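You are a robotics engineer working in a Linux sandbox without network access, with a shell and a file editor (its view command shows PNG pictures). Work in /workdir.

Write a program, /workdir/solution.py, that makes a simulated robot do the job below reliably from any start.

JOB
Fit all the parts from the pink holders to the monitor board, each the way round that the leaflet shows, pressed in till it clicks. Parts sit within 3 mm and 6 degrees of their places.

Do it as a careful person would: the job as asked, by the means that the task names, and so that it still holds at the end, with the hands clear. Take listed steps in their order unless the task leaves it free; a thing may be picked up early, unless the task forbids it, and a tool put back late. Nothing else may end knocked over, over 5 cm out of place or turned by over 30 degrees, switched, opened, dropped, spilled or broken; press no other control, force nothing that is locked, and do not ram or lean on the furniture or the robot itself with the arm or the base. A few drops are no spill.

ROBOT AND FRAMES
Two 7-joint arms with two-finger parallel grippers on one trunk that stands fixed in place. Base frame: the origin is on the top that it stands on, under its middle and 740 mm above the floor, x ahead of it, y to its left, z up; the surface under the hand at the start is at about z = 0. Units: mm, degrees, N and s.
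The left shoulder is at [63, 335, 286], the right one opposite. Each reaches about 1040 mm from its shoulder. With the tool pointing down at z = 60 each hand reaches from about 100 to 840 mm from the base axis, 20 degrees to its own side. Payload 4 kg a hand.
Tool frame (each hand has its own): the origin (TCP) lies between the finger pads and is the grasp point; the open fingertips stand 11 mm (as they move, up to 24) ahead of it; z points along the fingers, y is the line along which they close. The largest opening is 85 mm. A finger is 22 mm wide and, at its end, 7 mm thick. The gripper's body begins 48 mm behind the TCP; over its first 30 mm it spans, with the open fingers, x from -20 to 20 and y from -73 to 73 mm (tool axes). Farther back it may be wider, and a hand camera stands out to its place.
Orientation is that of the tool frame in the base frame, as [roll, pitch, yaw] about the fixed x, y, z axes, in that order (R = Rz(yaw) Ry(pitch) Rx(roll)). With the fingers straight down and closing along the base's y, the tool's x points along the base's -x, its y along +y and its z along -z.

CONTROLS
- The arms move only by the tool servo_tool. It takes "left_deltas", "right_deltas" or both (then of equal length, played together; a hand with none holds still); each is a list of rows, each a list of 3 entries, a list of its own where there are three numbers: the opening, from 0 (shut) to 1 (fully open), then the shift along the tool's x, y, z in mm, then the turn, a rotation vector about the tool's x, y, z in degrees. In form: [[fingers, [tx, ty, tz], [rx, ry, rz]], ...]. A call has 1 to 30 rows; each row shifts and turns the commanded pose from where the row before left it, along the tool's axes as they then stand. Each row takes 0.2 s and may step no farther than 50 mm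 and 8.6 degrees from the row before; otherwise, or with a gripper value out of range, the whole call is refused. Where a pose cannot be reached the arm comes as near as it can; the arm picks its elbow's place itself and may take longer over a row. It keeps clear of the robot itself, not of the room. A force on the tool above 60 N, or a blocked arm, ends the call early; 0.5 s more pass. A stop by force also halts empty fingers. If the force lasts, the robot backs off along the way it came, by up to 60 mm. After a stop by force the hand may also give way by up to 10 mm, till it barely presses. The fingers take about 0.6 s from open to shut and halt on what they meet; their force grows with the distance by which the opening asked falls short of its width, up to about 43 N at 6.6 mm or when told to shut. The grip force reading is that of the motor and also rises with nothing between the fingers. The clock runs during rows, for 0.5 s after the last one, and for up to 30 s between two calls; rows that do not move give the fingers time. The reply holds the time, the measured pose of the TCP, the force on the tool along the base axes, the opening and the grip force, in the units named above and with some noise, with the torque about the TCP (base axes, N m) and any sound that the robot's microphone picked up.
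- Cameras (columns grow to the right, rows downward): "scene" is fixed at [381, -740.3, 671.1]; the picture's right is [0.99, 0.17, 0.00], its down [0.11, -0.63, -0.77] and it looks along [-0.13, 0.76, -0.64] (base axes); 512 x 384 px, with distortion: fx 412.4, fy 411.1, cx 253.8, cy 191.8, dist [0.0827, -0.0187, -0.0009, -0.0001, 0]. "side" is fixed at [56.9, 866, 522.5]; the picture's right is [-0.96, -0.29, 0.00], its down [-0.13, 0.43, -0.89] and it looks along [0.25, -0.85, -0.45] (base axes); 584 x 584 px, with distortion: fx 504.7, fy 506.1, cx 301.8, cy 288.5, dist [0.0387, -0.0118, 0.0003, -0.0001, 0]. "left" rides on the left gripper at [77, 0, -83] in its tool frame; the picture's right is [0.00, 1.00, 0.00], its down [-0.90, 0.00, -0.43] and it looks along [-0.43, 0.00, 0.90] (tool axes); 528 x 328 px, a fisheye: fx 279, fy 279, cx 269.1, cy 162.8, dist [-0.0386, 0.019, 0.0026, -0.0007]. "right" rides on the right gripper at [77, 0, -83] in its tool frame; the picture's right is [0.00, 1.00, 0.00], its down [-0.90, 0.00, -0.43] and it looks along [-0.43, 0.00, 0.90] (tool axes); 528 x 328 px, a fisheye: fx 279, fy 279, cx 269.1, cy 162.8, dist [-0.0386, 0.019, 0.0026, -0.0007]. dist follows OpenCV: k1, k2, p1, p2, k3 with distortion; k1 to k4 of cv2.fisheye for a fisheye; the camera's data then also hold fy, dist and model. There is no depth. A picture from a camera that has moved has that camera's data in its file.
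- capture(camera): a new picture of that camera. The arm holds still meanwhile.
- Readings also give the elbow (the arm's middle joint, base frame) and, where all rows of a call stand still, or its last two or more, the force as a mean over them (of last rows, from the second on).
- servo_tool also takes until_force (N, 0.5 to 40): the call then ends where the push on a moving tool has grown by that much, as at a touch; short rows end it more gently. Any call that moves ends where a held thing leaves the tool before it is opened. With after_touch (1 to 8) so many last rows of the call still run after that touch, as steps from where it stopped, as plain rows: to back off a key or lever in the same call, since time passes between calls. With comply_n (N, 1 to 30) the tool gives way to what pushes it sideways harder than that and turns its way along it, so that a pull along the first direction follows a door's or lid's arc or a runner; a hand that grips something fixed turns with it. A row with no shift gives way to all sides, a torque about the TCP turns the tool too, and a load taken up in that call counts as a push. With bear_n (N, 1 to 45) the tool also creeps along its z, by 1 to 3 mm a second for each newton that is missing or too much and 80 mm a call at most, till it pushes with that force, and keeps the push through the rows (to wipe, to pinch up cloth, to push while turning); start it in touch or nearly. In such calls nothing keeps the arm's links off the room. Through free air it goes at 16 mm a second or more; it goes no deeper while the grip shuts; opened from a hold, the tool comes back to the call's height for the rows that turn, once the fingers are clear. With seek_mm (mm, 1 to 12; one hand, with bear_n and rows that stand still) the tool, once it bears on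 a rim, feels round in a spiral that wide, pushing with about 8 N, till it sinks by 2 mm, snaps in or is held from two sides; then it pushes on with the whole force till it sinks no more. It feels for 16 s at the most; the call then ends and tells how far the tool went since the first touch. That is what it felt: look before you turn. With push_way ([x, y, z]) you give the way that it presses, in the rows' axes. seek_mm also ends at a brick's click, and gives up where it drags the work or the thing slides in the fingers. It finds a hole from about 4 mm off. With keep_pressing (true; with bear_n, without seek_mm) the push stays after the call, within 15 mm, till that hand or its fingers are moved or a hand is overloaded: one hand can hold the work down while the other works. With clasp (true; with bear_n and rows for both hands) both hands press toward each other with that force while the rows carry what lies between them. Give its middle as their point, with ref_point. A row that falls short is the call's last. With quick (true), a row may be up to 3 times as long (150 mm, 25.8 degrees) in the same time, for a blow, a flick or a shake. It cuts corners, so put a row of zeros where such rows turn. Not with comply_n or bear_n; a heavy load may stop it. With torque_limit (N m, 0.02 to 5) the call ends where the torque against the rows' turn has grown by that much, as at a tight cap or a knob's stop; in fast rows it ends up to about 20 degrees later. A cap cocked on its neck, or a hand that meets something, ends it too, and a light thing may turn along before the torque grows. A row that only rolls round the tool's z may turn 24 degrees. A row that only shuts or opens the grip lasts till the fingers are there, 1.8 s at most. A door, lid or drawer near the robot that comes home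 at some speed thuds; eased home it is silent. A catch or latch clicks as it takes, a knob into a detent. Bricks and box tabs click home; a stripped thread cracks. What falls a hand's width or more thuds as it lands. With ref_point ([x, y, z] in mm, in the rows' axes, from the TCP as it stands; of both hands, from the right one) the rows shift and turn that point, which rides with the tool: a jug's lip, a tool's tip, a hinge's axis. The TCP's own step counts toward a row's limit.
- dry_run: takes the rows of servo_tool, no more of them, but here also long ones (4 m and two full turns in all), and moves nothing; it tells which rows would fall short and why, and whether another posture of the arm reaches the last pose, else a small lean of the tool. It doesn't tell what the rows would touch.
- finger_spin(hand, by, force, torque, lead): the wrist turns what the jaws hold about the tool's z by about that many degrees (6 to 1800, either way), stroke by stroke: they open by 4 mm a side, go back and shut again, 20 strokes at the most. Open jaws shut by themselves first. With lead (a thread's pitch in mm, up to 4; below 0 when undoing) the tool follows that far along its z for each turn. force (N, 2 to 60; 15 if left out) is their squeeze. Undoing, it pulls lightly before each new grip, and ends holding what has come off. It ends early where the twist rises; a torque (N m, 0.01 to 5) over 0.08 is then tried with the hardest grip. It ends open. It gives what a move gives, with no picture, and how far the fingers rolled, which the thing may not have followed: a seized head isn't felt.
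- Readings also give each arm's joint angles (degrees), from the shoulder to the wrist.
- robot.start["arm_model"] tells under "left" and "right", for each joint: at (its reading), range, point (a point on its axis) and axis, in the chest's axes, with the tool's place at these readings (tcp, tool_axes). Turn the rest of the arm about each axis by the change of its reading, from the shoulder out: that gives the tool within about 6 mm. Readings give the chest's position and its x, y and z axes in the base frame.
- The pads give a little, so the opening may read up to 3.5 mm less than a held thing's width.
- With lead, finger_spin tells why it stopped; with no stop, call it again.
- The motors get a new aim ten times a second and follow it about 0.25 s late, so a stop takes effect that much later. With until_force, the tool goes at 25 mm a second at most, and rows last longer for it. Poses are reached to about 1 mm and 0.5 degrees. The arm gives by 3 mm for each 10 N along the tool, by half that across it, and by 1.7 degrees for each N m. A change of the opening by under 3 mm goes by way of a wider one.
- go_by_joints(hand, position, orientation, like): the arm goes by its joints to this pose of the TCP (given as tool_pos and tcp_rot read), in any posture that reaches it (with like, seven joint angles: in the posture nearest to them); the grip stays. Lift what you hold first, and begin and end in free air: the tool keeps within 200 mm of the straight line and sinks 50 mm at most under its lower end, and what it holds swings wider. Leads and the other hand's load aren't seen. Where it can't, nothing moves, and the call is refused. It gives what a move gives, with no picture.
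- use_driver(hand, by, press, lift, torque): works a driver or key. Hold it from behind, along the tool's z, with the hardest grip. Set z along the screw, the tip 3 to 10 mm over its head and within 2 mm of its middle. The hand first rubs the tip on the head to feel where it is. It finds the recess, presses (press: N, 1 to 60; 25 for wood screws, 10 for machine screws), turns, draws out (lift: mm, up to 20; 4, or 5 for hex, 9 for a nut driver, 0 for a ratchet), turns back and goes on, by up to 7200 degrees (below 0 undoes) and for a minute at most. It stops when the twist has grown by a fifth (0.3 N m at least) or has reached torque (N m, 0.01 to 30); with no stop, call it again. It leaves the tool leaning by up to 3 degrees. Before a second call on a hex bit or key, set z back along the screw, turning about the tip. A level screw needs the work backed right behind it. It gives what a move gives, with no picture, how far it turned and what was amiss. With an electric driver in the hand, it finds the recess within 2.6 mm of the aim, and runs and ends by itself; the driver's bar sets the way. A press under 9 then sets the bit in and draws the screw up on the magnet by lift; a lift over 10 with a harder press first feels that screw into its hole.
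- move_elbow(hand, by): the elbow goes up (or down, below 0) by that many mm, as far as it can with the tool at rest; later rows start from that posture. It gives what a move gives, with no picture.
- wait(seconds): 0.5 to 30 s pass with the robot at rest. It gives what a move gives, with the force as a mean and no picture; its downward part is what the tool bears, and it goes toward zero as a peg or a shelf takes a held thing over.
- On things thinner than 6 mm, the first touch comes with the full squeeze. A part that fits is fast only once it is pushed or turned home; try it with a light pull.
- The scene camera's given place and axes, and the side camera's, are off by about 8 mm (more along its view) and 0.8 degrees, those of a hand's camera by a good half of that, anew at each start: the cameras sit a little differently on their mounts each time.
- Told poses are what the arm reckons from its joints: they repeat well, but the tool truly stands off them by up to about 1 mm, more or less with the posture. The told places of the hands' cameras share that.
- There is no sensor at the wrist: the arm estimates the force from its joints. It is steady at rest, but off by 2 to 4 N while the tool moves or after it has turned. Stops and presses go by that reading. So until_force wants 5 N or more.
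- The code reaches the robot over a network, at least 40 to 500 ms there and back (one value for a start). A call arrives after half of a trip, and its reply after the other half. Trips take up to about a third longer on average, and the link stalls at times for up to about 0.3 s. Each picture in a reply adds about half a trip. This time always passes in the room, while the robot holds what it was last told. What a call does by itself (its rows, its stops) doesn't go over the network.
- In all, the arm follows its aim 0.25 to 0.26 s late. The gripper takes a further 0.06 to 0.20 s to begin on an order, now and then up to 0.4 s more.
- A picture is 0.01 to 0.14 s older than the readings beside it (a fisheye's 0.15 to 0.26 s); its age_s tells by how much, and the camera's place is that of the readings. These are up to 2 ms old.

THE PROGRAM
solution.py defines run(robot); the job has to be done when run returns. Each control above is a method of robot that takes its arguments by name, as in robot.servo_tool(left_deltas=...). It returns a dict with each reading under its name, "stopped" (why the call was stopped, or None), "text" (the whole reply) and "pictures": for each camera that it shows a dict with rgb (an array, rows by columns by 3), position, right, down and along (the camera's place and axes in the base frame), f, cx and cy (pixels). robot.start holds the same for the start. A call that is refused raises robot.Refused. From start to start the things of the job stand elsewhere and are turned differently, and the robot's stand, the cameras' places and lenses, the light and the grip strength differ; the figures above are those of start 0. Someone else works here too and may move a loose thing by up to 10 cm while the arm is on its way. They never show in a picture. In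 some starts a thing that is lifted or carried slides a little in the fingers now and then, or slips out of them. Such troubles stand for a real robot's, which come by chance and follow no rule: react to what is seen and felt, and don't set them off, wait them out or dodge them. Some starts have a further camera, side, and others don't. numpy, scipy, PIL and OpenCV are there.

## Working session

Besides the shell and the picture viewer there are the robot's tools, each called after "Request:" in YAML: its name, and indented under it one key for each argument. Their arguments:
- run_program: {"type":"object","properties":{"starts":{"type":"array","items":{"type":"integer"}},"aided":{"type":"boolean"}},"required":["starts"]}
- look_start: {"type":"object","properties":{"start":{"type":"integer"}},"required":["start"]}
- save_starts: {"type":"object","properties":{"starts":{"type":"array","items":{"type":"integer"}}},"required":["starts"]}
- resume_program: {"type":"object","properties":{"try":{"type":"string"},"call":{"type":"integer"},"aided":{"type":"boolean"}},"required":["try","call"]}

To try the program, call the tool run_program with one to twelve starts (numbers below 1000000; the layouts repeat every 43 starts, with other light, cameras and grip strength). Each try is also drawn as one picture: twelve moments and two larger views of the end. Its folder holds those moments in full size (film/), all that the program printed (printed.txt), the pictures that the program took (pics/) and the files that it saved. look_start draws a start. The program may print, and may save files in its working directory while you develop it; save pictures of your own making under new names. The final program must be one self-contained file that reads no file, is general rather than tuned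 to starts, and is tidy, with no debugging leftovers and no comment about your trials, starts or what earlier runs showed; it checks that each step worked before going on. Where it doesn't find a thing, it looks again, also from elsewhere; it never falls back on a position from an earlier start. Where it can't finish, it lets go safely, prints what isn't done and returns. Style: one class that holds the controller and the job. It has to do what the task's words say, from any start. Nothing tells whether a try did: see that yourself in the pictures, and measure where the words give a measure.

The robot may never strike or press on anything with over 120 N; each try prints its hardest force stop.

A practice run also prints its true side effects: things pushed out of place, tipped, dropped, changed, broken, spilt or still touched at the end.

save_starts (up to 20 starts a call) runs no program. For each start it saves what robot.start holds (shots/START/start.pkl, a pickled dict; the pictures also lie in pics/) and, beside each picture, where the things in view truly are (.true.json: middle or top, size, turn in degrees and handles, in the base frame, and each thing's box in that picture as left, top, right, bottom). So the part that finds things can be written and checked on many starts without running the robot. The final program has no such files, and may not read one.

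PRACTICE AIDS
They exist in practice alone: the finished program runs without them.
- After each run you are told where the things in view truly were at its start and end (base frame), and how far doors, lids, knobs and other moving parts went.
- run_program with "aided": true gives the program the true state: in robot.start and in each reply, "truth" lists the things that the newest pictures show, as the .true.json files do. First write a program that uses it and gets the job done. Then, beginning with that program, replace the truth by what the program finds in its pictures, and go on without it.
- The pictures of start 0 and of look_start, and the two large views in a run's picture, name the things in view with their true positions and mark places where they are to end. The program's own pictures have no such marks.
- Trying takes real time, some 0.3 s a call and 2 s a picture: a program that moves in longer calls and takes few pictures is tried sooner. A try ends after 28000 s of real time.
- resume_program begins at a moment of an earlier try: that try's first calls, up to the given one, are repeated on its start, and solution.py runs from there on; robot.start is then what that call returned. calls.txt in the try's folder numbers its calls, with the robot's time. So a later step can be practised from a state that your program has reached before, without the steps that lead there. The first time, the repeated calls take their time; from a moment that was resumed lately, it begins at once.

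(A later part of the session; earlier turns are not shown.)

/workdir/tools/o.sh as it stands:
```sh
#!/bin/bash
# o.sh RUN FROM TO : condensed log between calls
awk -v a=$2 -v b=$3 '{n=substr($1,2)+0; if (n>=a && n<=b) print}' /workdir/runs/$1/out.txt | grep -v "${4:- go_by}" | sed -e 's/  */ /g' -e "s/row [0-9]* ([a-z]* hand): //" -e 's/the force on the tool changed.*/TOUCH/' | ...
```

Request:
run_program:
  starts: [31,20,40,1,2,3,4,6,7,8,18,23]
  aided: true

```text
start 31: the program ran to its end; ended at 1479 s after 699 calls; force stops 0; side effects: none; picture: runs/026_start31/film.png
truly, at the start (base frame, mm): cell sensing card middle [280.0, 309.0, 26.0], turned -100.0 degrees; cell sensing card middle [395.0, -267.0, 26.0], turned 90.0 degrees; cell sensing card middle [333.0, -267.0, 26.0], turned -90.0 degrees; purple controller module middle [105.0, -59.0, 9.0], turned 82.0 degrees; display module middle [159.0, 106.0, 10.0], turned -119.0 degrees; red clock module middle [250.0, -359.0, 8.0], turned -166.0 degrees; round black buzzer middle [163.0, -71.0, 11.0], turned 169.0 degrees; silver knob middle [199.0, -276.0, 14.0], turned 73.0 degrees; blue relay middle [100.0, 231.0, 17.0], turned -88.0 degrees; blue relay middle [75.0, -154.0, 17.0], turned -154.0 degrees; red blade fuse middle [436.0, 103.0, 2.0], turned -50.0 degrees; yellow blade fuse middle [494.0, -296.0, 2.0], turned -116.0 degrees; green terminal plug middle [335.0, -133.0, 6.0], turned 165.0 degrees; orange terminal plug middle [363.0, 190.0, 17.0], turned 169.0 degrees; monitor board leaflet middle [564.0, 10.0, 133.0], turned -90.0 degrees; monitor main board middle [305.0, 5.0, 19.0], turned -90.0 degrees
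truly, at the end (base frame, mm): cell sensing card middle [284.0, 1.0, 36.0], turned -90.0 degrees; cell sensing card middle [312.0, 1.0, 36.0], turned -90.0 degrees; cell sensing card middle [256.0, 0.0, 36.0], turned -90.0 degrees; purple controller module middle [302.0, 77.0, 27.0], turned -90.0 degrees; display module middle [350.0, 65.0, 28.0], turned -90.0 degrees; red clock module middle [348.0, -85.0, 27.0], turned -90.0 degrees; round black buzzer middle [350.0, -41.0, 29.0], turned 90.0 degrees; silver knob middle [350.0, -1.0, 34.0], turned 134.0 degrees; blue relay middle [264.0, -49.0, 34.0], turned -89.0 degrees; blue relay middle [306.0, -50.0, 34.0], turned -90.0 degrees; red blade fuse middle [306.0, -89.0, 28.0], turned -90.0 degrees; yellow blade fuse middle [264.0, -89.0, 28.0], turned -90.0 degrees; green terminal plug middle [256.0, 93.0, 29.0], turned -90.0 degrees; orange terminal plug middle [256.0, 53.0, 29.0], turned -90.0 degrees; yellow banana plug middle [165.0, -516.0, 7.0], turned -90.0 degrees; blue banana plug middle [245.0, -509.0, 7.0], turned -90.0 degrees
[699] All parts are fitted.

start 20: the program ran to its end; ended at 1674 s after 715 calls; force stops 0; side effects: none; picture: runs/026_start20/film.png
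truly, at the start (base frame, mm): cell sensing card middle [286.0, 267.0, 26.0], turned -88.0 degrees; cell sensing card middle [395.0, -267.0, 26.0], turned 90.0 degrees; cell sensing card middle [333.0, -267.0, 26.0], turned -90.0 degrees; purple controller module middle [195.0, 188.0, 12.0], turned 155.0 degrees; display module middle [66.0, 221.0, 10.0], turned -161.0 degrees; red clock module middle [448.0, -345.0, 8.0], turned -48.0 degrees; round black buzzer middle [207.0, 343.0, 11.0], turned -156.0 degrees; silver knob middle [318.0, -209.0, 14.0], turned 25.0 degrees; blue relay middle [391.0, 346.0, 17.0], turned -64.0 degrees; blue relay middle [57.0, -169.0, 17.0], turned -75.0 degrees; red blade fuse middle [113.0, 67.0, 2.0], turned -149.0 degrees; yellow blade fuse middle [472.0, -253.0, 2.0], turned 160.0 degrees; green terminal plug middle [157.0, -80.0, 12.0], turned -33.0 degrees; orange terminal plug middle [163.0, -9.0, 12.0], turned -55.0 degrees; monitor board leaflet middle [567.0, 5.0, 133.0], turned -90.0 degrees; monitor main board middle [305.0, 5.0, 19.0], turned -90.0 degrees
truly, at the end (base frame, mm): cell sensing card middle [255.0, 2.0, 36.0], turned -90.0 degrees; cell sensing card middle [311.0, 2.0, 36.0], turned -90.0 degrees; cell sensing card middle [283.0, 2.0, 36.0], turned -90.0 degrees; purple controller module middle [302.0, 78.0, 28.0], turned -90.0 degrees; display module middle [350.0, 66.0, 28.0], turned -90.0 degrees; red clock module middle [347.0, -84.0, 27.0], turned -90.0 degrees; round black buzzer middle [349.0, -40.0, 29.0], turned -90.0 degrees; silver knob middle [349.0, 0.0, 34.0], turned -80.0 degrees; blue relay middle [263.0, -48.0, 34.0], turned -91.0 degrees; blue relay middle [305.0, -48.0, 34.0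], turned -91.0 degrees; red blade fuse middle [305.0, -88.0, 28.0], turned -90.0 degrees; yellow blade fuse middle [263.0, -88.0, 28.0], turned -90.0 degrees; green terminal plug middle [255.0, 94.0, 30.0], turned -89.0 degrees; orange terminal plug middle [256.0, 54.0, 29.0], turned 91.0 degrees; yellow banana plug middle [165.0, -517.0, 7.0], turned -90.0 degrees; blue banana plug middle [245.0, -510.0, 7.0], turned -90.0 degrees
[312] buzzer: it slipped out of the fingers
[592] yellow fuse: it is in its socket but has not clicked
[715] All parts are fitted.

start 40: the program ran to its end; ended at 1561 s after 700 calls; force stops 0; side effects: none; picture: runs/026_start40/film.png
truly, at the start (base frame, mm): cell sensing card middle [275.0, 277.0, 26.0], turned -90.0 degrees; cell sensing card middle [409.0, -283.0, 26.0], turned 88.0 degrees; cell sensing card middle [347.0, -281.0, 26.0], turned -92.0 degrees; purple controller module middle [119.0, 208.0, 9.0], turned 34.0 degrees; display module middle [306.0, 356.0, 10.0], turned 70.0 degrees; red clock module middle [280.0, -275.0, 16.0], turned -9.0 degrees; round black buzzer middle [428.0, 15.0, 11.0], turned 31.0 degrees; silver knob middle [88.0, -45.0, 9.0], turned 30.0 degrees; blue relay middle [233.0, 220.0, 22.0], turned 148.0 degrees; blue relay middle [108.0, -163.0, 17.0], turned -118.0 degrees; red blade fuse middle [313.0, 234.0, 7.0], turned -90.0 degrees; yellow blade fuse middle [142.0, -72.0, 2.0], turned -35.0 degrees; green terminal plug middle [266.0, -171.0, 17.0], turned -133.0 degrees; orange terminal plug middle [100.0, 2.0, 12.0], turned -154.0 degrees; monitor board leaflet middle [567.0, 5.0, 133.0], turned -90.0 degrees; pink parts holder middle [320.0, -240.0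, 8.0], turned -92.0 degrees
truly, at the end (base frame, mm): cell sensing card middle [255.0, 1.0, 36.0], turned -90.0 degrees; cell sensing card middle [311.0, 1.0, 36.0], turned -90.0 degrees; cell sensing card middle [283.0, 1.0, 36.0], turned -90.0 degrees; purple controller module middle [300.0, 77.0, 27.0], turned -90.0 degrees; display module middle [348.0, 65.0, 28.0], turned -90.0 degrees; red clock module middle [347.0, -85.0, 27.0], turned -90.0 degrees; round black buzzer middle [349.0, -40.0, 29.0], turned -90.0 degrees; silver knob middle [349.0, -1.0, 34.0], turned -36.0 degrees; blue relay middle [263.0, -49.0, 34.0], turned -90.0 degrees; blue relay middle [305.0, -49.0, 34.0], turned -90.0 degrees; red blade fuse middle [319.0, -83.0, 18.0], turned -88.0 degrees; yellow blade fuse middle [142.0, -72.0, 2.0], turned -35.0 degrees; green terminal plug middle [590.0, -365.0, 12.0], turned -150.0 degrees; orange terminal plug middle [100.0, 2.0, 12.0], turned -154.0 degrees; yellow banana plug middle [165.0, -516.0, 7.0], turned -90.0 degrees; blue banana plug middle [245.0, -509.0, 7.0], turned -90.0 degrees
[532] red fuse: it is in its socket but has not clicked
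[553] red fuse: the fingers missed it
[599] red fuse: the fingers cannot get at it
[608] red fuse: the fingers cannot get at it
[617] red fuse: the fingers cannot get at it
[626] red fuse: the fingers cannot get at it
[635] red fuse: the fingers cannot get at it
[644] red fuse: the fingers cannot get at it
[653] red fuse: the fingers cannot get at it
[662] red fuse: the fingers cannot get at it
[671] red fuse: the fingers cannot get at it
[680] red fuse: the fingers cannot get at it
[689] red fuse: the fingers cannot get at it
[698] red fuse: the fingers cannot get at it
[700] Not fitted: red fuse, yellow fuse, orange plug, green plug.

start 1: the program ran to its end; ended at 1224 s after 596 calls; force stops 0; side effects: none; picture: runs/026_start1/film.png
truly, at the start (base frame, mm): cell sensing card middle [275.0, 327.0, 26.0], turned -90.0 degrees; cell sensing card middle [399.0, -212.0, 26.0], turned 89.0 degrees; cell sensing card middle [337.0, -211.0, 26.0], turned -91.0 degrees; purple controller module middle [196.0, 295.0, 13.0], turned 106.0 degrees; display module middle [400.0, 287.0, 18.0], turned -90.0 degrees; red clock module middle [503.0, -280.0, 8.0], turned -102.0 degrees; round black buzzer middle [430.0, 166.0, 11.0], turned 52.0 degrees; silver knob middle [318.0, -313.0, 9.0], turned 77.0 degrees; blue relay middle [333.0, 411.0, 17.0], turned -176.0 degrees; blue relay middle [168.0, 75.0, 17.0], turned -169.0 degrees; red blade fuse middle [274.0, 406.0, 2.0], turned 152.0 degrees; yellow blade fuse middle [391.0, -76.0, 2.0], turned 10.0 degrees; green terminal plug middle [27.0, -167.0, 12.0], turned -165.0 degrees; orange terminal plug middle [178.0, 158.0, 12.0], turned 82.0 degrees; monitor board leaflet middle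 [564.0, 68.0, 133.0], turned -89.0 degrees; monitor main board middle [305.0, 55.0, 19.0], turned -90.0 degrees
truly, at the end (base frame, mm): cell sensing card middle [310.0, 51.0, 36.0], turned -89.0 degrees; cell sensing card middle [282.0, 51.0, 35.0], turned -89.0 degrees; cell sensing card middle [254.0, 50.0, 36.0], turned -89.0 degrees; purple controller module middle [299.0, 126.0, 27.0], turned -89.0 degrees; display module middle [348.0, 115.0, 28.0], turned -89.0 degrees; red clock module middle [347.0, -35.0, 26.0], turned -89.0 degrees; round black buzzer middle [349.0, 9.0, 29.0], turned -89.0 degrees; silver knob middle [348.0, 49.0, 34.0], turned 24.0 degrees; blue relay middle [263.0, 0.0, 34.0], turned -90.0 degrees; blue relay middle [305.0, 0.0, 34.0], turned -89.0 degrees; red blade fuse middle [305.0, -39.0, 28.0], turned -89.0 degrees; yellow blade fuse middle [263.0, -38.0, 28.0], turned -89.0 degrees; green terminal plug middle [253.0, 142.0, 29.0], turned 91.0 degrees; orange terminal plug middle [254.0, 102.0, 29.0], turned 90.0 degrees; yellow banana plug middle [165.0, -466.0, 7.0], turned -90.0 degrees; blue banana plug middle [245.0, -459.0, 7.0], turned -90.0 degrees
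truly, parts that move: door lever turns from 0 (shut) to 40 (open) degrees: -0 at the start, -0 to -0 on the way, -0 at the end
[596] All parts are fitted.

start 2: the program ran to its end; ended at 1620 s after 699 calls; force stops 0; side effects: none; picture: runs/026_start2/film.png
truly, at the start (base frame, mm): cell sensing card middle [254.0, 269.0, 26.0], turned -89.0 degrees; cell sensing card middle [399.0, -269.0, 26.0], turned 94.0 degrees; cell sensing card middle [337.0, -273.0, 26.0], turned -86.0 degrees; purple controller module middle [115.0, 57.0, 9.0], turned 6.0 degrees; display module middle [240.0, 376.0, 10.0], turned -8.0 degrees; red clock module middle [267.0, -357.0, 8.0], turned -125.0 degrees; round black buzzer middle [311.0, 215.0, 16.0], turned 83.0 degrees; silver knob middle [135.0, -187.0, 9.0], turned -68.0 degrees; blue relay middle [417.0, 104.0, 17.0], turned -4.0 degrees; blue relay middle [227.0, -205.0, 22.0], turned 14.0 degrees; red blade fuse middle [153.0, 175.0, 5.0], turned -93.0 degrees; yellow blade fuse middle [171.0, -75.0, 2.0], turned -10.0 degrees; green terminal plug middle [66.0, -156.0, 12.0], turned 138.0 degrees; orange terminal plug middle [476.0, 278.0, 12.0], turned 15.0 degrees; monitor board leaflet middle [562.0, 19.0, 133.0], turned -91.0 degrees; monitor main board middle [305.0, 5.0, 19.0], turned -90.0 degrees
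truly, at the end (base frame, mm): cell sensing card middle [282.0, 1.0, 36.0], turned -89.0 degrees; cell sensing card middle [310.0, 1.0, 36.0], turned -89.0 degrees; cell sensing card middle [254.0, 0.0, 36.0], turned -89.0 degrees; purple controller module middle [300.0, 76.0, 27.0], turned -89.0 degrees; display module middle [348.0, 65.0, 28.0], turned -89.0 degrees; red clock module middle [347.0, -85.0, 27.0], turned -89.0 degrees; round black buzzer middle [349.0, -41.0, 29.0], turned -89.0 degrees; silver knob middle [348.0, -1.0, 34.0], turned 136.0 degrees; blue relay middle [305.0, -49.0, 34.0], turned -90.0 degrees; blue relay middle [263.0, -50.0, 34.0], turned -89.0 degrees; red blade fuse middle [305.0, -88.0, 28.0], turned -89.0 degrees; yellow blade fuse middle [263.0, -89.0, 28.0], turned -89.0 degrees; green terminal plug middle [254.0, 92.0, 29.0], turned -90.0 degrees; orange terminal plug middle [254.0, 52.0, 29.0], turned -90.0 degrees; yellow banana plug middle [165.0, -517.0, 7.0], turned -90.0 degrees; blue banana plug middle [245.0, -510.0, 7.0], turned -90.0 degrees
[699] All parts are fitted.

start 3: the program ran to its end; ended at 1654 s after 792 calls; force stops 0; side effects: none; picture: runs/026_start3/film.png
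truly, at the start (base frame, mm): cell sensing card middle [325.0, 327.0, 26.0], turned -90.0 degrees; cell sensing card middle [442.0, -217.0, 26.0], turned 87.0 degrees; cell sensing card middle [380.0, -213.0, 26.0], turned -93.0 degrees; purple controller module middle [186.0, 177.0, 9.0], turned -174.0 degrees; display module middle [328.0, 414.0, 10.0], turned -126.0 degrees; red clock module middle [202.0, -10.0, 8.0], turned 53.0 degrees; round black buzzer middle [439.0, 243.0, 14.0], turned -29.0 degrees; silver knob middle [123.0, -32.0, 9.0], turned 16.0 degrees; blue relay middle [285.0, 286.0, 22.0], turned -38.0 degrees; blue relay middle [476.0, 99.0, 17.0], turned 141.0 degrees; red blade fuse middle [260.0, 381.0, 2.0], turned 59.0 degrees; yellow blade fuse middle [260.0, -107.0, 7.0], turned 9.0 degrees; green terminal plug middle [155.0, -85.0, 12.0], turned 99.0 degrees; orange terminal plug middle [238.0, 300.0, 17.0], turned -7.0 degrees; monitor main board middle [355.0, 55.0, 19.0], turned -90.0 degrees; door lever middle [772.0, 712.0, 281.0], turned to -0.0 degrees (shut 0.0, open 40.0)
truly, at the end (base frame, mm): cell sensing card middle [305.0, 50.0, 36.0], turned -90.0 degrees; cell sensing card middle [361.0, 50.0, 36.0], turned -90.0 degrees; cell sensing card middle [333.0, 50.0, 36.0], turned -90.0 degrees; purple controller module middle [351.0, 126.0, 27.0], turned -90.0 degrees; display module middle [399.0, 114.0, 28.0], turned -90.0 degrees; red clock module middle [397.0, -36.0, 26.0], turned -90.0 degrees; round black buzzer middle [399.0, 8.0, 29.0], turned -90.0 degrees; silver knob middle [399.0, 48.0, 34.0], turned -132.0 degrees; blue relay middle [313.0, 0.0, 34.0], turned -90.0 degrees; blue relay middle [355.0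, 0.0, 35.0], turned -89.0 degrees; red blade fuse middle [355.0, -40.0, 29.0], turned -90.0 degrees; yellow blade fuse middle [313.0, -39.0, 28.0], turned -90.0 degrees; green terminal plug middle [305.0, 141.0, 29.0], turned 90.0 degrees; orange terminal plug middle [305.0, 102.0, 29.0], turned -88.0 degrees; yellow banana plug middle [215.0, -466.0, 7.0], turned -90.0 degrees; red banana plug middle [255.0, -436.0, 7.0], turned -90.0 degrees
truly, parts that move: door lever turns from 0 (shut) to 40 (open) degrees: -0 at the start, -0 to -0 on the way, -0 at the end
[223] controller: it has moved
[610] yellow fuse: it is in its socket but has not clicked
[792] All parts are fitted.

start 4: the program ran to its end; ended at 1690 s after 714 calls; force stops 0; side effects: none; picture: runs/026_start4/film.png
truly, at the start (base frame, mm): cell sensing card middle [342.0, 318.0, 26.0], turned -90.0 degrees; cell sensing card middle [415.0, -217.0, 26.0], turned 95.0 degrees; cell sensing card middle [354.0, -222.0, 26.0], turned -85.0 degrees; purple controller module middle [440.0, 316.0, 14.0], turned 103.0 degrees; display module middle [362.0, 411.0, 10.0], turned 67.0 degrees; red clock module middle [177.0, 7.0, 8.0], turned 81.0 degrees; round black buzzer middle [205.0, 110.0, 11.0], turned -68.0 degrees; silver knob middle [136.0, 33.0, 9.0], turned 70.0 degrees; blue relay middle [450.0, 205.0, 22.0], turned -180.0 degrees; blue relay middle [325.0, -283.0, 8.0], turned -16.0 degrees; red blade fuse middle [195.0, 165.0, 2.0], turned -98.0 degrees; yellow blade fuse middle [441.0, -335.0, 2.0], turned -63.0 degrees; green terminal plug middle [239.0, -257.0, 17.0], turned 104.0 degrees; orange terminal plug middle [474.0, 113.0, 12.0], turned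 140.0 degrees; monitor board leaflet middle [617.0, 55.0, 133.0], turned -90.0 degrees; pink parts holder middle [323.0, -185.0, 8.0], turned -85.0 degrees
truly, at the end (base frame, mm): cell sensing card middle [305.0, 52.0, 36.0], turned -89.0 degrees; cell sensing card middle [361.0, 53.0, 36.0], turned -89.0 degrees; cell sensing card middle [333.0, 52.0, 36.0], turned -89.0 degrees; purple controller module middle [350.0, 128.0, 28.0], turned -89.0 degrees; display module middle [398.0, 117.0, 28.0], turned -89.0 degrees; red clock module middle [399.0, -33.0, 26.0], turned -89.0 degrees; round black buzzer middle [400.0, 11.0, 29.0], turned -89.0 degrees; silver knob middle [399.0, 51.0, 34.0], turned -124.0 degrees; blue relay middle [314.0, 2.0, 34.0], turned -90.0 degrees; blue relay middle [356.0, 3.0, 34.0], turned -88.0 degrees; red blade fuse middle [357.0, -36.0, 28.0], turned -89.0 degrees; yellow blade fuse middle [315.0, -38.0, 28.0], turned 91.0 degrees; green terminal plug middle [304.0, 143.0, 29.0], turned 91.0 degrees; orange terminal plug middle [304.0, 103.0, 29.0], turned 90.0 degrees; yellow banana plug middle [215.0, -466.0, 7.0], turned -90.0 degrees; red banana plug middle [255.0, -436.0, 7.0], turned -90.0 degrees
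[117] card: it slipped out of the fingers
[447] relay: the hand has no room to put it there
[714] All parts are fitted.

start 6: the program ran to its end; ended at 1964 s after 785 calls; force stops 0; side effects: none; picture: runs/026_start6/film.png
truly, at the start (base frame, mm): cell sensing card middle [263.0, 292.0, 26.0], turned -86.0 degrees; cell sensing card middle [395.0, -267.0, 26.0], turned 90.0 degrees; cell sensing card middle [333.0, -267.0, 26.0], turned -90.0 degrees; purple controller module middle [413.0, 361.0, 9.0], turned -157.0 degrees; display module middle [166.0, 350.0, 12.0], turned 99.0 degrees; red clock module middle [435.0, -317.0, 8.0], turned 170.0 degrees; round black buzzer middle [224.0, 313.0, 16.0], turned -136.0 degrees; silver knob middle [106.0, -112.0, 9.0], turned -74.0 degrees; blue relay middle [239.0, 250.0, 22.0], turned 111.0 degrees; blue relay middle [389.0, -228.0, 13.0], turned 6.0 degrees; red blade fuse middle [157.0, 22.0, 2.0], turned -141.0 degrees; yellow blade fuse middle [421.0, -36.0, 2.0], turned -121.0 degrees; green terminal plug middle [126.0, -229.0, 12.0], turned 21.0 degrees; orange terminal plug middle [176.0, -18.0, 12.0], turned -116.0 degrees; monitor board leaflet middle [555.0, 6.0, 133.0], turned -90.0 degrees; pink parts holder middle [296.0, 255.0, 8.0], turned -86.0 degrees
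truly, at the end (base frame, mm): cell sensing card middle [255.0, 2.0, 36.0], turned -90.0 degrees; cell sensing card middle [311.0, 2.0, 36.0], turned -90.0 degrees; cell sensing card middle [283.0, 2.0, 36.0], turned -90.0 degrees; purple controller module middle [302.0, 78.0, 27.0], turned -90.0 degrees; display module middle [350.0, 66.0, 28.0], turned -90.0 degrees; red clock module middle [347.0, -84.0, 26.0], turned -90.0 degrees; round black buzzer middle [349.0, -40.0, 29.0], turned 90.0 degrees; silver knob middle [349.0, -1.0, 34.0], turned 130.0 degrees; blue relay middle [263.0, -48.0, 34.0], turned -90.0 degrees; blue relay middle [305.0, -48.0, 34.0], turned -89.0 degrees; red blade fuse middle [305.0, -88.0, 28.0], turned -90.0 degrees; yellow blade fuse middle [263.0, -88.0, 28.0], turned -90.0 degrees; green terminal plug middle [256.0, 94.0, 29.0], turned -90.0 degrees; orange terminal plug middle [256.0, 54.0, 29.0], turned 89.0 degrees; yellow banana plug middle [165.0, -517.0, 7.0], turned -90.0 degrees; blue banana plug middle [245.0, -510.0, 7.0], turned -90.0 degrees
[785] All parts are fitted.

start 7: the program ran to its end; ended at 1834 s after 755 calls; force stops 0; side effects: none; picture: runs/026_start7/film.png
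truly, at the start (base frame, mm): cell sensing card middle [325.0, 277.0, 26.0], turned -90.0 degrees; cell sensing card middle [447.0, -282.0, 26.0], turned 87.0 degrees; cell sensing card middle [385.0, -279.0, 26.0], turned -93.0 degrees; purple controller module middle [474.0, 10.0, 9.0], turned -103.0 degrees; display module middle [110.0, 62.0, 10.0], turned 68.0 degrees; red clock module middle [95.0, -160.0, 8.0], turned 58.0 degrees; round black buzzer middle [199.0, 15.0, 11.0], turned -10.0 degrees; silver knob middle [162.0, -260.0, 9.0], turned 117.0 degrees; blue relay middle [450.0, 297.0, 22.0], turned -74.0 degrees; blue relay middle [127.0, -98.0, 17.0], turned 44.0 degrees; red blade fuse middle [528.0, 282.0, 2.0], turned -99.0 degrees; yellow blade fuse middle [213.0, -26.0, 2.0], turned -89.0 degrees; green terminal plug middle [203.0, -91.0, 12.0], turned -125.0 degrees; orange terminal plug middle [186.0, 107.0, 12.0], turned 77.0 degrees; monitor board leaflet middle [617.0, 12.0, 133.0], turned -90.0 degrees; pink parts holder middle [359.0, -237.0, 8.0], turned -93.0 degrees
truly, at the end (base frame, mm): cell sensing card middle [303.0, 2.0, 36.0], turned -91.0 degrees; cell sensing card middle [359.0, 1.0, 36.0], turned -91.0 degrees; cell sensing card middle [331.0, 1.0, 36.0], turned -91.0 degrees; purple controller module middle [350.0, 77.0, 27.0], turned -91.0 degrees; display module middle [398.0, 64.0, 28.0], turned -91.0 degrees; red clock module middle [394.0, -86.0, 26.0], turned -91.0 degrees; round black buzzer middle [397.0, -41.0, 29.0], turned 89.0 degrees; silver knob middle [397.0, -1.0, 34.0], turned 174.0 degrees; blue relay middle [310.0, -48.0, 34.0], turned -90.0 degrees; blue relay middle [352.0, -49.0, 34.0],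 turned -90.0 degrees; red blade fuse middle [352.0, -88.0, 28.0], turned -91.0 degrees; yellow blade fuse middle [310.0, -87.0, 28.0], turned 89.0 degrees; green terminal plug middle [304.0, 94.0, 29.0], turned -90.0 degrees; orange terminal plug middle [304.0, 54.0, 29.0], turned -91.0 degrees; yellow banana plug middle [215.0, -516.0, 7.0], turned -90.0 degrees; red banana plug middle [255.0, -486.0, 7.0], turned -90.0 degrees
[86] card: it slipped out of the fingers
[139] card: the hand has no room to put it there
[142] putting a part aside: it slipped out of the fingers
[601] yellow fuse: it slipped out of the fingers
[755] All parts are fitted.

start 8: the program ran to its end; ended at 2209 s after 975 calls; force stops 0; side effects: none; picture: runs/026_start8/film.png
truly, at the start (base frame, mm): cell sensing card middle [325.0, 327.0, 26.0], turned -90.0 degrees; cell sensing card middle [399.0, -256.0, 26.0], turned 83.0 degrees; cell sensing card middle [338.0, -249.0, 26.0], turned -97.0 degrees; purple controller module middle [390.0, 420.0, 9.0], turned -13.0 degrees; display module middle [245.0, 375.0, 10.0], turned -141.0 degrees; red clock module middle [189.0, -149.0, 12.0], turned 130.0 degrees; round black buzzer middle [163.0, 291.0, 11.0], turned -121.0 degrees; silver knob middle [194.0, -52.0, 9.0], turned 29.0 degrees; blue relay middle [499.0, 344.0, 17.0], turned 1.0 degrees; blue relay middle [516.0, -208.0, 17.0], turned 21.0 degrees; red blade fuse middle [210.0, 132.0, 2.0], turned 7.0 degrees; yellow blade fuse middle [367.0, -176.0, 7.0], turned 108.0 degrees; green terminal plug middle [226.0, 9.0, 12.0], turned 57.0 degrees; orange terminal plug middle [389.0, 353.0, 17.0], turned 72.0 degrees; monitor main board middle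 [355.0, 55.0, 19.0], turned -90.0 degrees; monitor board leaflet middle [608.0, 53.0, 133.0], turned -92.0 degrees
truly, at the end (base frame, mm): cell sensing card middle [304.0, 49.0, 36.0], turned -90.0 degrees; cell sensing card middle [360.0, 49.0, 36.0], turned -90.0 degrees; cell sensing card middle [332.0, 49.0, 36.0], turned -90.0 degrees; purple controller module middle [350.0, 125.0, 27.0], turned -90.0 degrees; display module middle [398.0, 113.0, 28.0], turned -90.0 degrees; red clock module middle [396.0, -37.0, 26.0], turned -90.0 degrees; round black buzzer middle [398.0, 7.0, 29.0], turned -90.0 degrees; silver knob middle [398.0, 47.0, 34.0], turned 1.0 degrees; blue relay middle [312.0, 0.0, 35.0], turned -91.0 degrees; blue relay middle [354.0, -1.0, 34.0], turned -90.0 degrees; red blade fuse middle [354.0, -40.0, 28.0], turned -90.0 degrees; yellow blade fuse middle [312.0, -40.0, 28.0], turned 90.0 degrees; green terminal plug middle [304.0, 141.0, 29.0], turned 90.0 degrees; orange terminal plug middle [304.0, 101.0, 29.0], turned -89.0 degrees; yellow banana plug middle [215.0, -466.0, 7.0], turned -90.0 degrees; red banana plug middle [255.0, -436.0, 7.0], turned -90.0 degrees
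[95] card: it does not show clearly between the fingers
[165] card: it is in its socket but has not clicked
[187] card: it slipped out of the fingers
[358] controller: it slipped out of the fingers
[607] red fuse: something is in the way
[762] orange plug: it slipped out of the fingers
[808] orange plug: it slipped out of the fingers
[975] Not fitted: yellow fuse.

start 18: the program ran to its end; ended at 1258 s after 599 calls; force stops 0; side effects: none; picture: runs/026_start18/film.png
truly, at the start (base frame, mm): cell sensing card middle [325.0, 327.0, 26.0], turned -90.0 degrees; cell sensing card middle [456.0, -226.0, 26.0], turned 94.0 degrees; cell sensing card middle [394.0, -230.0, 26.0], turned -86.0 degrees; purple controller module middle [435.0, 240.0, 13.0], turned 173.0 degrees; display module middle [358.0, 381.0, 10.0], turned -2.0 degrees; red clock module middle [185.0, -337.0, 8.0], turned 107.0 degrees; round black buzzer middle [261.0, 298.0, 16.0], turned 113.0 degrees; silver knob middle [405.0, -133.0, 14.0], turned -138.0 degrees; blue relay middle [521.0, 324.0, 17.0], turned -72.0 degrees; blue relay middle [166.0, 55.0, 17.0], turned 114.0 degrees; red blade fuse middle [155.0, 147.0, 2.0], turned 138.0 degrees; yellow blade fuse middle [147.0, -176.0, 2.0], turned 75.0 degrees; green terminal plug middle [323.0, -310.0, 12.0], turned 134.0 degrees; orange terminal plug middle [495.0, 284.0, 12.0], turned 142.0 degrees; monitor main board middle [355.0, 55.0, 19.0], turned -90.0 degrees; door lever middle [772.0, 712.0, 281.0], turned to -0.0 degrees (shut 0.0, open 40.0)
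truly, at the end (base frame, mm): cell sensing card middle [305.0, 51.0, 36.0], turned -90.0 degrees; cell sensing card middle [361.0, 51.0, 36.0], turned -90.0 degrees; cell sensing card middle [333.0, 51.0, 36.0], turned -90.0 degrees; purple controller module middle [351.0, 127.0, 28.0], turned -90.0 degrees; display module middle [399.0, 115.0, 28.0], turned -90.0 degrees; red clock module middle [397.0, -35.0, 26.0], turned -90.0 degrees; round black buzzer middle [399.0, 9.0, 29.0], turned 90.0 degrees; silver knob middle [399.0, 49.0, 34.0], turned -99.0 degrees; blue relay middle [313.0, 1.0, 34.0], turned -90.0 degrees; blue relay middle [355.0, 0.0, 34.0], turned -90.0 degrees; red blade fuse middle [355.0, -38.0, 28.0], turned -90.0 degrees; yellow blade fuse middle [313.0, -38.0, 28.0], turned -90.0 degrees; green terminal plug middle [305.0, 143.0, 29.0], turned -90.0 degrees; orange terminal plug middle [305.0, 103.0, 28.0], turned 91.0 degrees; yellow banana plug middle [215.0, -466.0, 7.0], turned -90.0 degrees; red banana plug middle [255.0, -436.0, 7.0], turned -90.0 degrees
truly, parts that move: door lever turns from 0 (shut) to 40 (open) degrees: -0 at the start, -0 to -0 on the way, -0 at the end
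[599] All parts are fitted.

start 23: the program ran to its end; ended at 1697 s after 780 calls; force stops 0; side effects: none; picture: runs/026_start23/film.png
truly, at the start (base frame, mm): cell sensing card middle [266.0, 370.0, 26.0], turned -91.0 degrees; cell sensing card middle [359.0, -157.0, 26.0], turned 103.0 degrees; cell sensing card middle [299.0, -172.0, 26.0], turned -77.0 degrees; purple controller module middle [503.0, 380.0, 9.0], turned -86.0 degrees; display module middle [327.0, 369.0, 15.0], turned 125.0 degrees; red clock module middle [226.0, -215.0, 13.0], turned -21.0 degrees; round black buzzer middle [235.0, 286.0, 16.0], turned -97.0 degrees; silver knob middle [125.0, 118.0, 9.0], turned -111.0 degrees; blue relay middle [424.0, 110.0, 17.0], turned 0.0 degrees; blue relay middle [134.0, 52.0, 17.0], turned 69.0 degrees; red blade fuse middle [237.0, 453.0, 2.0], turned 47.0 degrees; yellow blade fuse middle [452.0, -248.0, 2.0], turned 91.0 degrees; green terminal plug middle [426.0, 2.0, 12.0], turned -34.0 degrees; orange terminal plug middle [109.0, 452.0, 12.0], turned 172.0 degrees; monitor board leaflet middle [567.0, 105.0, 133.0], turned -90.0 degrees; door lever middle [722.0, 761.0, 281.0], turned to -0.0 degrees (shut 0.0, open 40.0)
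truly, at the end (base frame, mm): cell sensing card middle [311.0, 101.0, 36.0], turned -90.0 degrees; cell sensing card middle [283.0, 101.0, 36.0], turned -90.0 degrees; cell sensing card middle [255.0, 100.0, 36.0], turned -90.0 degrees; purple controller module middle [301.0, 176.0, 27.0], turned -90.0 degrees; display module middle [349.0, 165.0, 28.0], turned -90.0 degrees; red clock module middle [347.0, 15.0, 26.0], turned -90.0 degrees; round black buzzer middle [349.0, 59.0, 29.0], turned -90.0 degrees; silver knob middle [349.0, 99.0, 34.0], turned 139.0 degrees; blue relay middle [263.0, 51.0, 34.0], turned -91.0 degrees; blue relay middle [305.0, 51.0, 34.0], turned -89.0 degrees; red blade fuse middle [305.0, 12.0, 28.0], turned -90.0 degrees; yellow blade fuse middle [263.0, 11.0, 28.0], turned 90.0 degrees; green terminal plug middle [255.0, 192.0, 29.0], turned -90.0 degrees; orange terminal plug middle [255.0, 152.0, 29.0], turned 91.0 degrees; yellow banana plug middle [165.0, -417.0, 7.0], turned -90.0 degrees; cell test jig middle [392.0, -625.0, 29.0], turned -90.0 degrees
truly, parts that move: door lever turns from 0 (shut) to 40 (open) degrees: -0 at the start, -0 to -0 on the way, -0 at the end
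[515] yellow fuse: the fingers missed it
[526] yellow fuse: it is not where it was
[659] orange plug: it is in its socket but has not clicked
[780] All parts are fitted.
```

```bash
cd /workdir; tools/py tools/fin.py $(ls runs | grep ^026); tools/o.sh 026_start40 490 600 | cut -c1-230
```

```text
026_start1 14 | clock [1.7, -0.6, 0.0, 1.0, 0.0] | relay [1.0, 0.0, 0.0, 3.0, 0.0]
026_start18 14 | controller [0.0, 0.0, 1.4, 1.0, 0.0] | relay [1.0, 0.0, 0.0, 4.0, 0.0]
026_start2 14 | clock [1.7, -0.6, 1.0, 2.0, 0.0] | buzzer [0.8, 0.2, 0.5, 3.0, 0.0]
026_start20 14 | controller [0.0, 1.0, 1.4, 1.0, 0.0] | buzzer [0.0, 0.0, 0.5, 3.0, -0.0] | orange plug [-0.0, 1.0, 0.3, 3.0, 1.0] | green plug [-0.0, 0.0, 1.3, 2.0, 1.0]
026_start23 14 | 
026_start3 14 | relay [0.0, 0.0, 1.0, 3.0, 1.0] | red fuse [1.0, 0.0, 1.5, 0.0, -0.0]
026_start31 14 | 
026_start4 14 | card [-1.2, -0.1, 0.0, 3.0, 0.0] | controller [-0.1, 0.3, 1.4, 1.0, 0.0]
026_start40 11 | clock [1.0, 0.0, 1.0, 3.0, 0.0] | red fuse [-1.0, 3.0, 0.5, 17.0, -0.0]
026_start6 14 | 
026_start7 14 | 
026_start8 14 | relay [-1.0, 0.0, 1.0, 5.0, -1.0] | orange plug [-0.0, 0.0, 0.3, 4.0, 1.0]
[490] servo l {'until_force': 5} t 1136.2 [370.3, 362.9, 25.6] F [-1.2, 0.1, 3.2] op 19.2 18.0 
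[491] servo l t 1138.2 [370.2, 363.0, 24.8] F [-1.0, 0.4, 0.9] op 33.6 0.2 [-1.03, 0.06, 1.18] 
[492] servo l t 1141.0 [370.6, 363.8, 91.6] F [-0.7, 0.5, -0.8] op 33.6 0.0 [-0.69, 0.31, -1.14] 
[492] ===== 10 red fuse real 1292 s
[493] servo l t 1144.3 [370.5, 363.8, 91.5] F [-0.6, 0.3, -0.8] op 84.8 0.0 [-0.63, 0.17, -0.25] 
[502] fit_part red fuse q 1.20 e 0.64 [373.2 368.2 2. ] yaw -30.7 tilt 90 | err [ 0.2 1.2 -0. ] yaw -31.0 tilt 88 0.4s
[502] spot_part red fuse q 1.20 e 0.64 [373.2 368.2 2. ] yaw -30.7 tilt 90 | err [ 0.2 1.2 -0. ] yaw -31.0 tilt 88 1.1s
[502] choose_grip direct True right cost 7.3 w 18 lean -30.0 tilts 60 30 open 33.0 tip [-0. -8.3 9.6] to [305. -87.9 17.6] 0.5s
[504] servo r t 1168.0 [179.9, -600.3, 320.0] F [2.4, 3.0, 0.2] op 32.8 0.0 [2.55, 3.22, 0.45] 
[508] track red fuse q 1.27 e 0.64 [372.9 366.6 2. ] yaw 149.2 tilt 90 | err [-0.1 -0.4 -0. ] yaw -31.0 tilt 88 moved [-0.6 -0. 1.5] [ 0. 0.1 -0. ] 0.0s
[509] servo r {'until_force': 7} t 1180.8 [362.2, 348.7, 52.5] F [0.6, -0.3, 1.5] op 32.8 0.0 
[510] servo r {'until_force': 7} t 1183.1 [362.5, 348.7, 22.7] F [1.4, -0.2, 0.2] op 32.8 0.1 
[511] servo r {'until_force': 5} t 1185.7 [362.2, 348.1, 20.3] F [-1.7, -2.5, 1.8] op 32.8 0.3 
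[512] servo r t 1188.1 [364.2, 348.4, 21.1] F [0.3, -0.2, 6.8] op 19.2 18.1 [-0.07, -0.67, 4.99] 
[513] servo r t 1190.9 [362.3, 348.1, 85.1] F [-2.2, 0.0, -2.2] op 19.2 18.7 [-1.55, -0.36, -1.65] 
[514] servo r t 1192.3 [362.1, 348.1, 89.3] F [-0.3, 0.2, -0.6] op 19.2 18.6 [-0.61, 0.48, -0.95] 
[518] track red fuse q 0.29 e 0.30 [303.8 -87.7 73.6] yaw 91.2 tilt 23 | err [-1.2 1.3 -1.4] yaw -90.0 tilt 4 moved [-0. 1.1 -3.2] [22.7 0.3 0.8] 0.1s
[518] refit_board [305.2 4.9 0. ] [-0.12, -0.02, 0.11] 0.1s
[519] servo r {'until_force': 7} t 1205.0 [314.7, -90.1, 68.2] F [1.4, -1.3, -1.3] op 19.2 18.6 
[520] servo r t 1207.0 [314.8, -90.1, 68.2] F [0.2, -0.4, -0.6] op 19.2 37.4 [0.41, -0.58, -0.56] 
[522] track red fuse q 0.61 e 0.43 [305.3 -89. 38.8] yaw 90.1 tilt 3 | err [-0.7 0. -2.2] yaw -90.0 tilt 20 moved [-0.9 -0.2 -0.2] [-3.5 0.5 -0.1] 0.1s
[522] refit_board [304.5 4.9 0.1] [0.04, 0.02, 0.18] 0.1s
[523] servo r t 1210.5 [316.4, -89.8, 65.8] F [0.1, -0.9, -0.4] op 19.2 37.6 [-0.12, -1.15, -0.44] 
[523] seated [316. -89.6 55.9] off [ 0.4 -0.2 9.9] [-0. -0.1 -0. ]
[524] servo r {'until_force': 6} t 1213.9 [318.0, -89.2, 55.9] F [1.9, 0.4, 2.0] op 19.2 38.9 
[525] servo r {'bear_n': 9, 'push_way': [0.17, 0.02, 0.98]} t 1216.3 [318.0, -89.2, 55.3] F [3.1, -1.0, 9.3] op 19.2 38.0 [2.29, -0.64, 8.22] 
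[526] servo r {'bear_n': 14, 'push_way': [0.18, 0.02, 0.98]} t 1218.6 [317.9, -88.8, 54.9] F [0.4, -0.3, 14.1] op 19.2 37.9 [1.16, -0.9, 13.08] 
[527] servo r {'bear_n': 18, 'push_way': [0.18, 0.02, 0.98]} t 1221.0 [318.3, -88.1, 54.4] F [1.0, 0.3, 18.1] op 19.2 37.9 [0.84, 0.08, 17.91] 
[528] servo r {'bear_n': 22, 'push_way': [0.18, 0.03, 0.98]} t 1223.4 [318.3, -87.9, 54.2] F [1.4, 0.6, 21.2] op 19.2 37.7 [0.94, -0.22, 21.6] 
[528] press False off [ 2.3 1.7 -1.7] 33.7s
[530] track red fuse q 0.43 e 0.38 [306.3 -86.1 25.6] yaw 90.2 tilt 4 | err [-1.7 0.9 -2.4] yaw -90.0 tilt 17 moved [0.1 0.9 0.2] [ 4.6 -0. 0.1] 0.1s
[531] servo r t 1228.1 [318.4, -88.1, 54.6] F [0.0, 2.2, 0.8] op 27.2 0.0 [0.3, 2.28, 1.0] 
[532] servo r t 1230.2 [315.7, -90.2, 84.3] F [-2.3, 0.7, -1.7] op 27.2 0.0 [-1.68, 0.21, -0.88] 
[532] !! red fuse: it is in its socket but has not clicked
[532] ===== 10 red fuse real 1411 s
[533] servo r t 1232.9 [316.1, -90.3, 93.3] F [-1.2, -0.4, -1.1] op 27.2 0.0 [-1.28, -0.22, -0.8] 
[534] servo r t 1235.3 [315.7, -90.6, 93.1] F [-1.3, -1.5, -1.9] op 85.1 0.1 [-0.89, -1.34, -1.12] 
[543] refit_board [304.2 5.2 -0.6] [-0.43, -0.05, 0.35] 0.3s
[543] track red fuse q 0.45 e 0.52 [304.4 -87.6 17.2] yaw -90.1 tilt 8 | err [-13.6 -0.6 -0.8] yaw -90.0 tilt 88 moved [-0.2 -0.4 -9.9] [ 8. 0.5 -0.5] 0.1s
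[543] fit_part red fuse q 1.03 e 0.60 [318. -87.4 18.7] yaw 90.9 tilt 73 | err [ 0. -0.4 0.7] yaw -90.0 tilt 88 0.5s
[543] choose_grip direct False left cost 7.4 w 18 lean -37.5 tilts 36 52 open 23.0 tip [-0. -7.7 4.5] to [507.2 284.3 2. ] 2.1s
[545] servo l t 1258.0 [180.4, 599.9, 319.9] F [4.5, 5.4, 2.7] op 22.7 0.0 [4.29, 5.74, 2.66] 
[549] track red fuse q 1.18 e 0.53 [317.9 -87.4 18.7] yaw -88.9 tilt 73 | err [-0.1 -0.4 0.7] yaw -90.0 tilt 88 moved [-0. -0. -0.1] [-0. -0.2 0.1] 0.0s
[550] servo l {'until_force': 7} t 1276.6 [325.2, -90.2, 74.0] F [-1.9, 1.4, 1.5] op 22.7 0.1 
[551] servo l {'until_force': 7} t 1278.8 [324.2, -87.8, 45.0] F [-0.8, -1.5, 1.4] op 22.7 0.0 
[552] servo l t 1280.7 [325.1, -87.7, 45.9] F [-1.4, -2.5, 4.1] op 12.8 2.9 [-0.73, -2.15, 2.22] 
[553] servo l t 1283.8 [325.3, -87.3, 46.4] F [-1.1, -1.0, -1.2] op 23.2 0.1 [-1.35, -0.91, -1.04] 
[553] !! red fuse: the fingers missed it
[553] ===== 10 red fuse real 1471 s
[554] servo l t 1287.0 [324.9, -88.6, 91.3] F [1.0, -1.4, -4.2] op 23.7 0.1 [0.74, -1.07, -3.86] 
[555] servo l t 1289.3 [324.7, -88.7, 91.1] F [0.4, -0.9, -1.5] op 85.1 0.1 [0.31, -0.87, -1.98] 
[564] refit_board [304.9 6. -0.4] [0.07, -0.11, 0.1] 0.3s
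[564] fit_part red fuse q 1.04 e 0.59 [319. -82.4 18.9] yaw 92.0 tilt 82 | err [-0. 0.6 0.9] yaw -88.0 tilt 88 0.6s
[564] choose_grip NONE 2.7s
[564] drag DRAG False 0.2s
[573] fit_part green plug q 1.17 e 0.69 [ 265.4 -169.8 16.2] yaw 46.7 tilt 0 | err [ 0.4 1.2 -0.8] yaw -134.0 tilt 0 1.2s
[573] choose_grip direct False right cost 0.7 w 12 lean 7.5 tilts 7 8 open 27.0 tip [-1.7 0. 6.1] to [ 590. -365. 0.] 1.9s
[576] servo r t 1329.3 [180.2, -600.1, 320.0] F [1.8, 4.5, -1.0] op 26.9 0.1 [2.19, 4.61, -0.82] 
[579] track green plug q 1.14 e 0.64 [ 265.1 -170.9 16.2] yaw 46.8 tilt 0 | err [ 0.1 0.1 -0.8] yaw -134.0 tilt 0 moved [-1. -0.5 0. ] [-0. -0. 0.1] 0.1s
[580] servo r {'until_force': 7} t 1336.5 [266.1, -168.8, 65.0] F [-0.7, -0.5, -0.1] op 26.9 0.1 
[581] servo r {'until_force': 7} t 1338.7 [265.6, -170.2, 35.8] F [1.3, -1.1, 0.3] op 27.2 0.0 
[582] servo r t 1340.7 [265.6, -170.1, 35.8] F [0.9, 0.3, 1.3] op 12.5 16.0 [1.0, 0.02, 1.01] 
[583] servo r t 1343.5 [266.3, -170.0, 97.8] F [0.6, 0.0, -0.4] op 12.5 15.6 [0.54, -0.26, 0.02] 
[585] servo r {'until_force': 7} t 1350.3 [591.3, -363.6, 39.8] F [1.5, 1.6, 0.5] op 12.5 15.9 
[586] servo r {'until_force': 5} t 1353.5 [590.6, -364.5, 30.1] F [-1.5, -1.2, -0.9] op 12.5 15.8 
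[587] servo r t 1355.5 [590.6, -364.6, 30.1] F [-1.2, -1.4, -1.8] op 26.9 0.0 [-1.07, -1.3, -1.6] 
[588] servo r t 1358.2 [590.3, -364.5, 92.3] F [-0.5, 0.2, -3.2] op 26.9 0.1 [-0.43, 0.55, -2.61] 
[588] ===== 10 red fuse real 1545 s
[589] servo r t 1361.9 [590.2, -364.5, 92.1] F [-0.2, -0.5, -2.3] op 85.1 0.2 [-0.06, -0.4, -2.7] 
[599] refit_board [304.5 4.6 -0.6] [0.07, -0.15, 0.3] 0.3s
[599] fit_part red fuse q 1.05 e 0.63 [319.1 -84. 18.2] yaw 91.6 tilt 82 | err [ 0.1 -1. 0.2] yaw -88.0 tilt 88 0.7s
[599] choose_grip NONE 1.8s
[599] drag DRAG False 0.2s
[599] !! red fuse: the fingers cannot get at it
[599] ===== 10 red fuse real 1563 s
```

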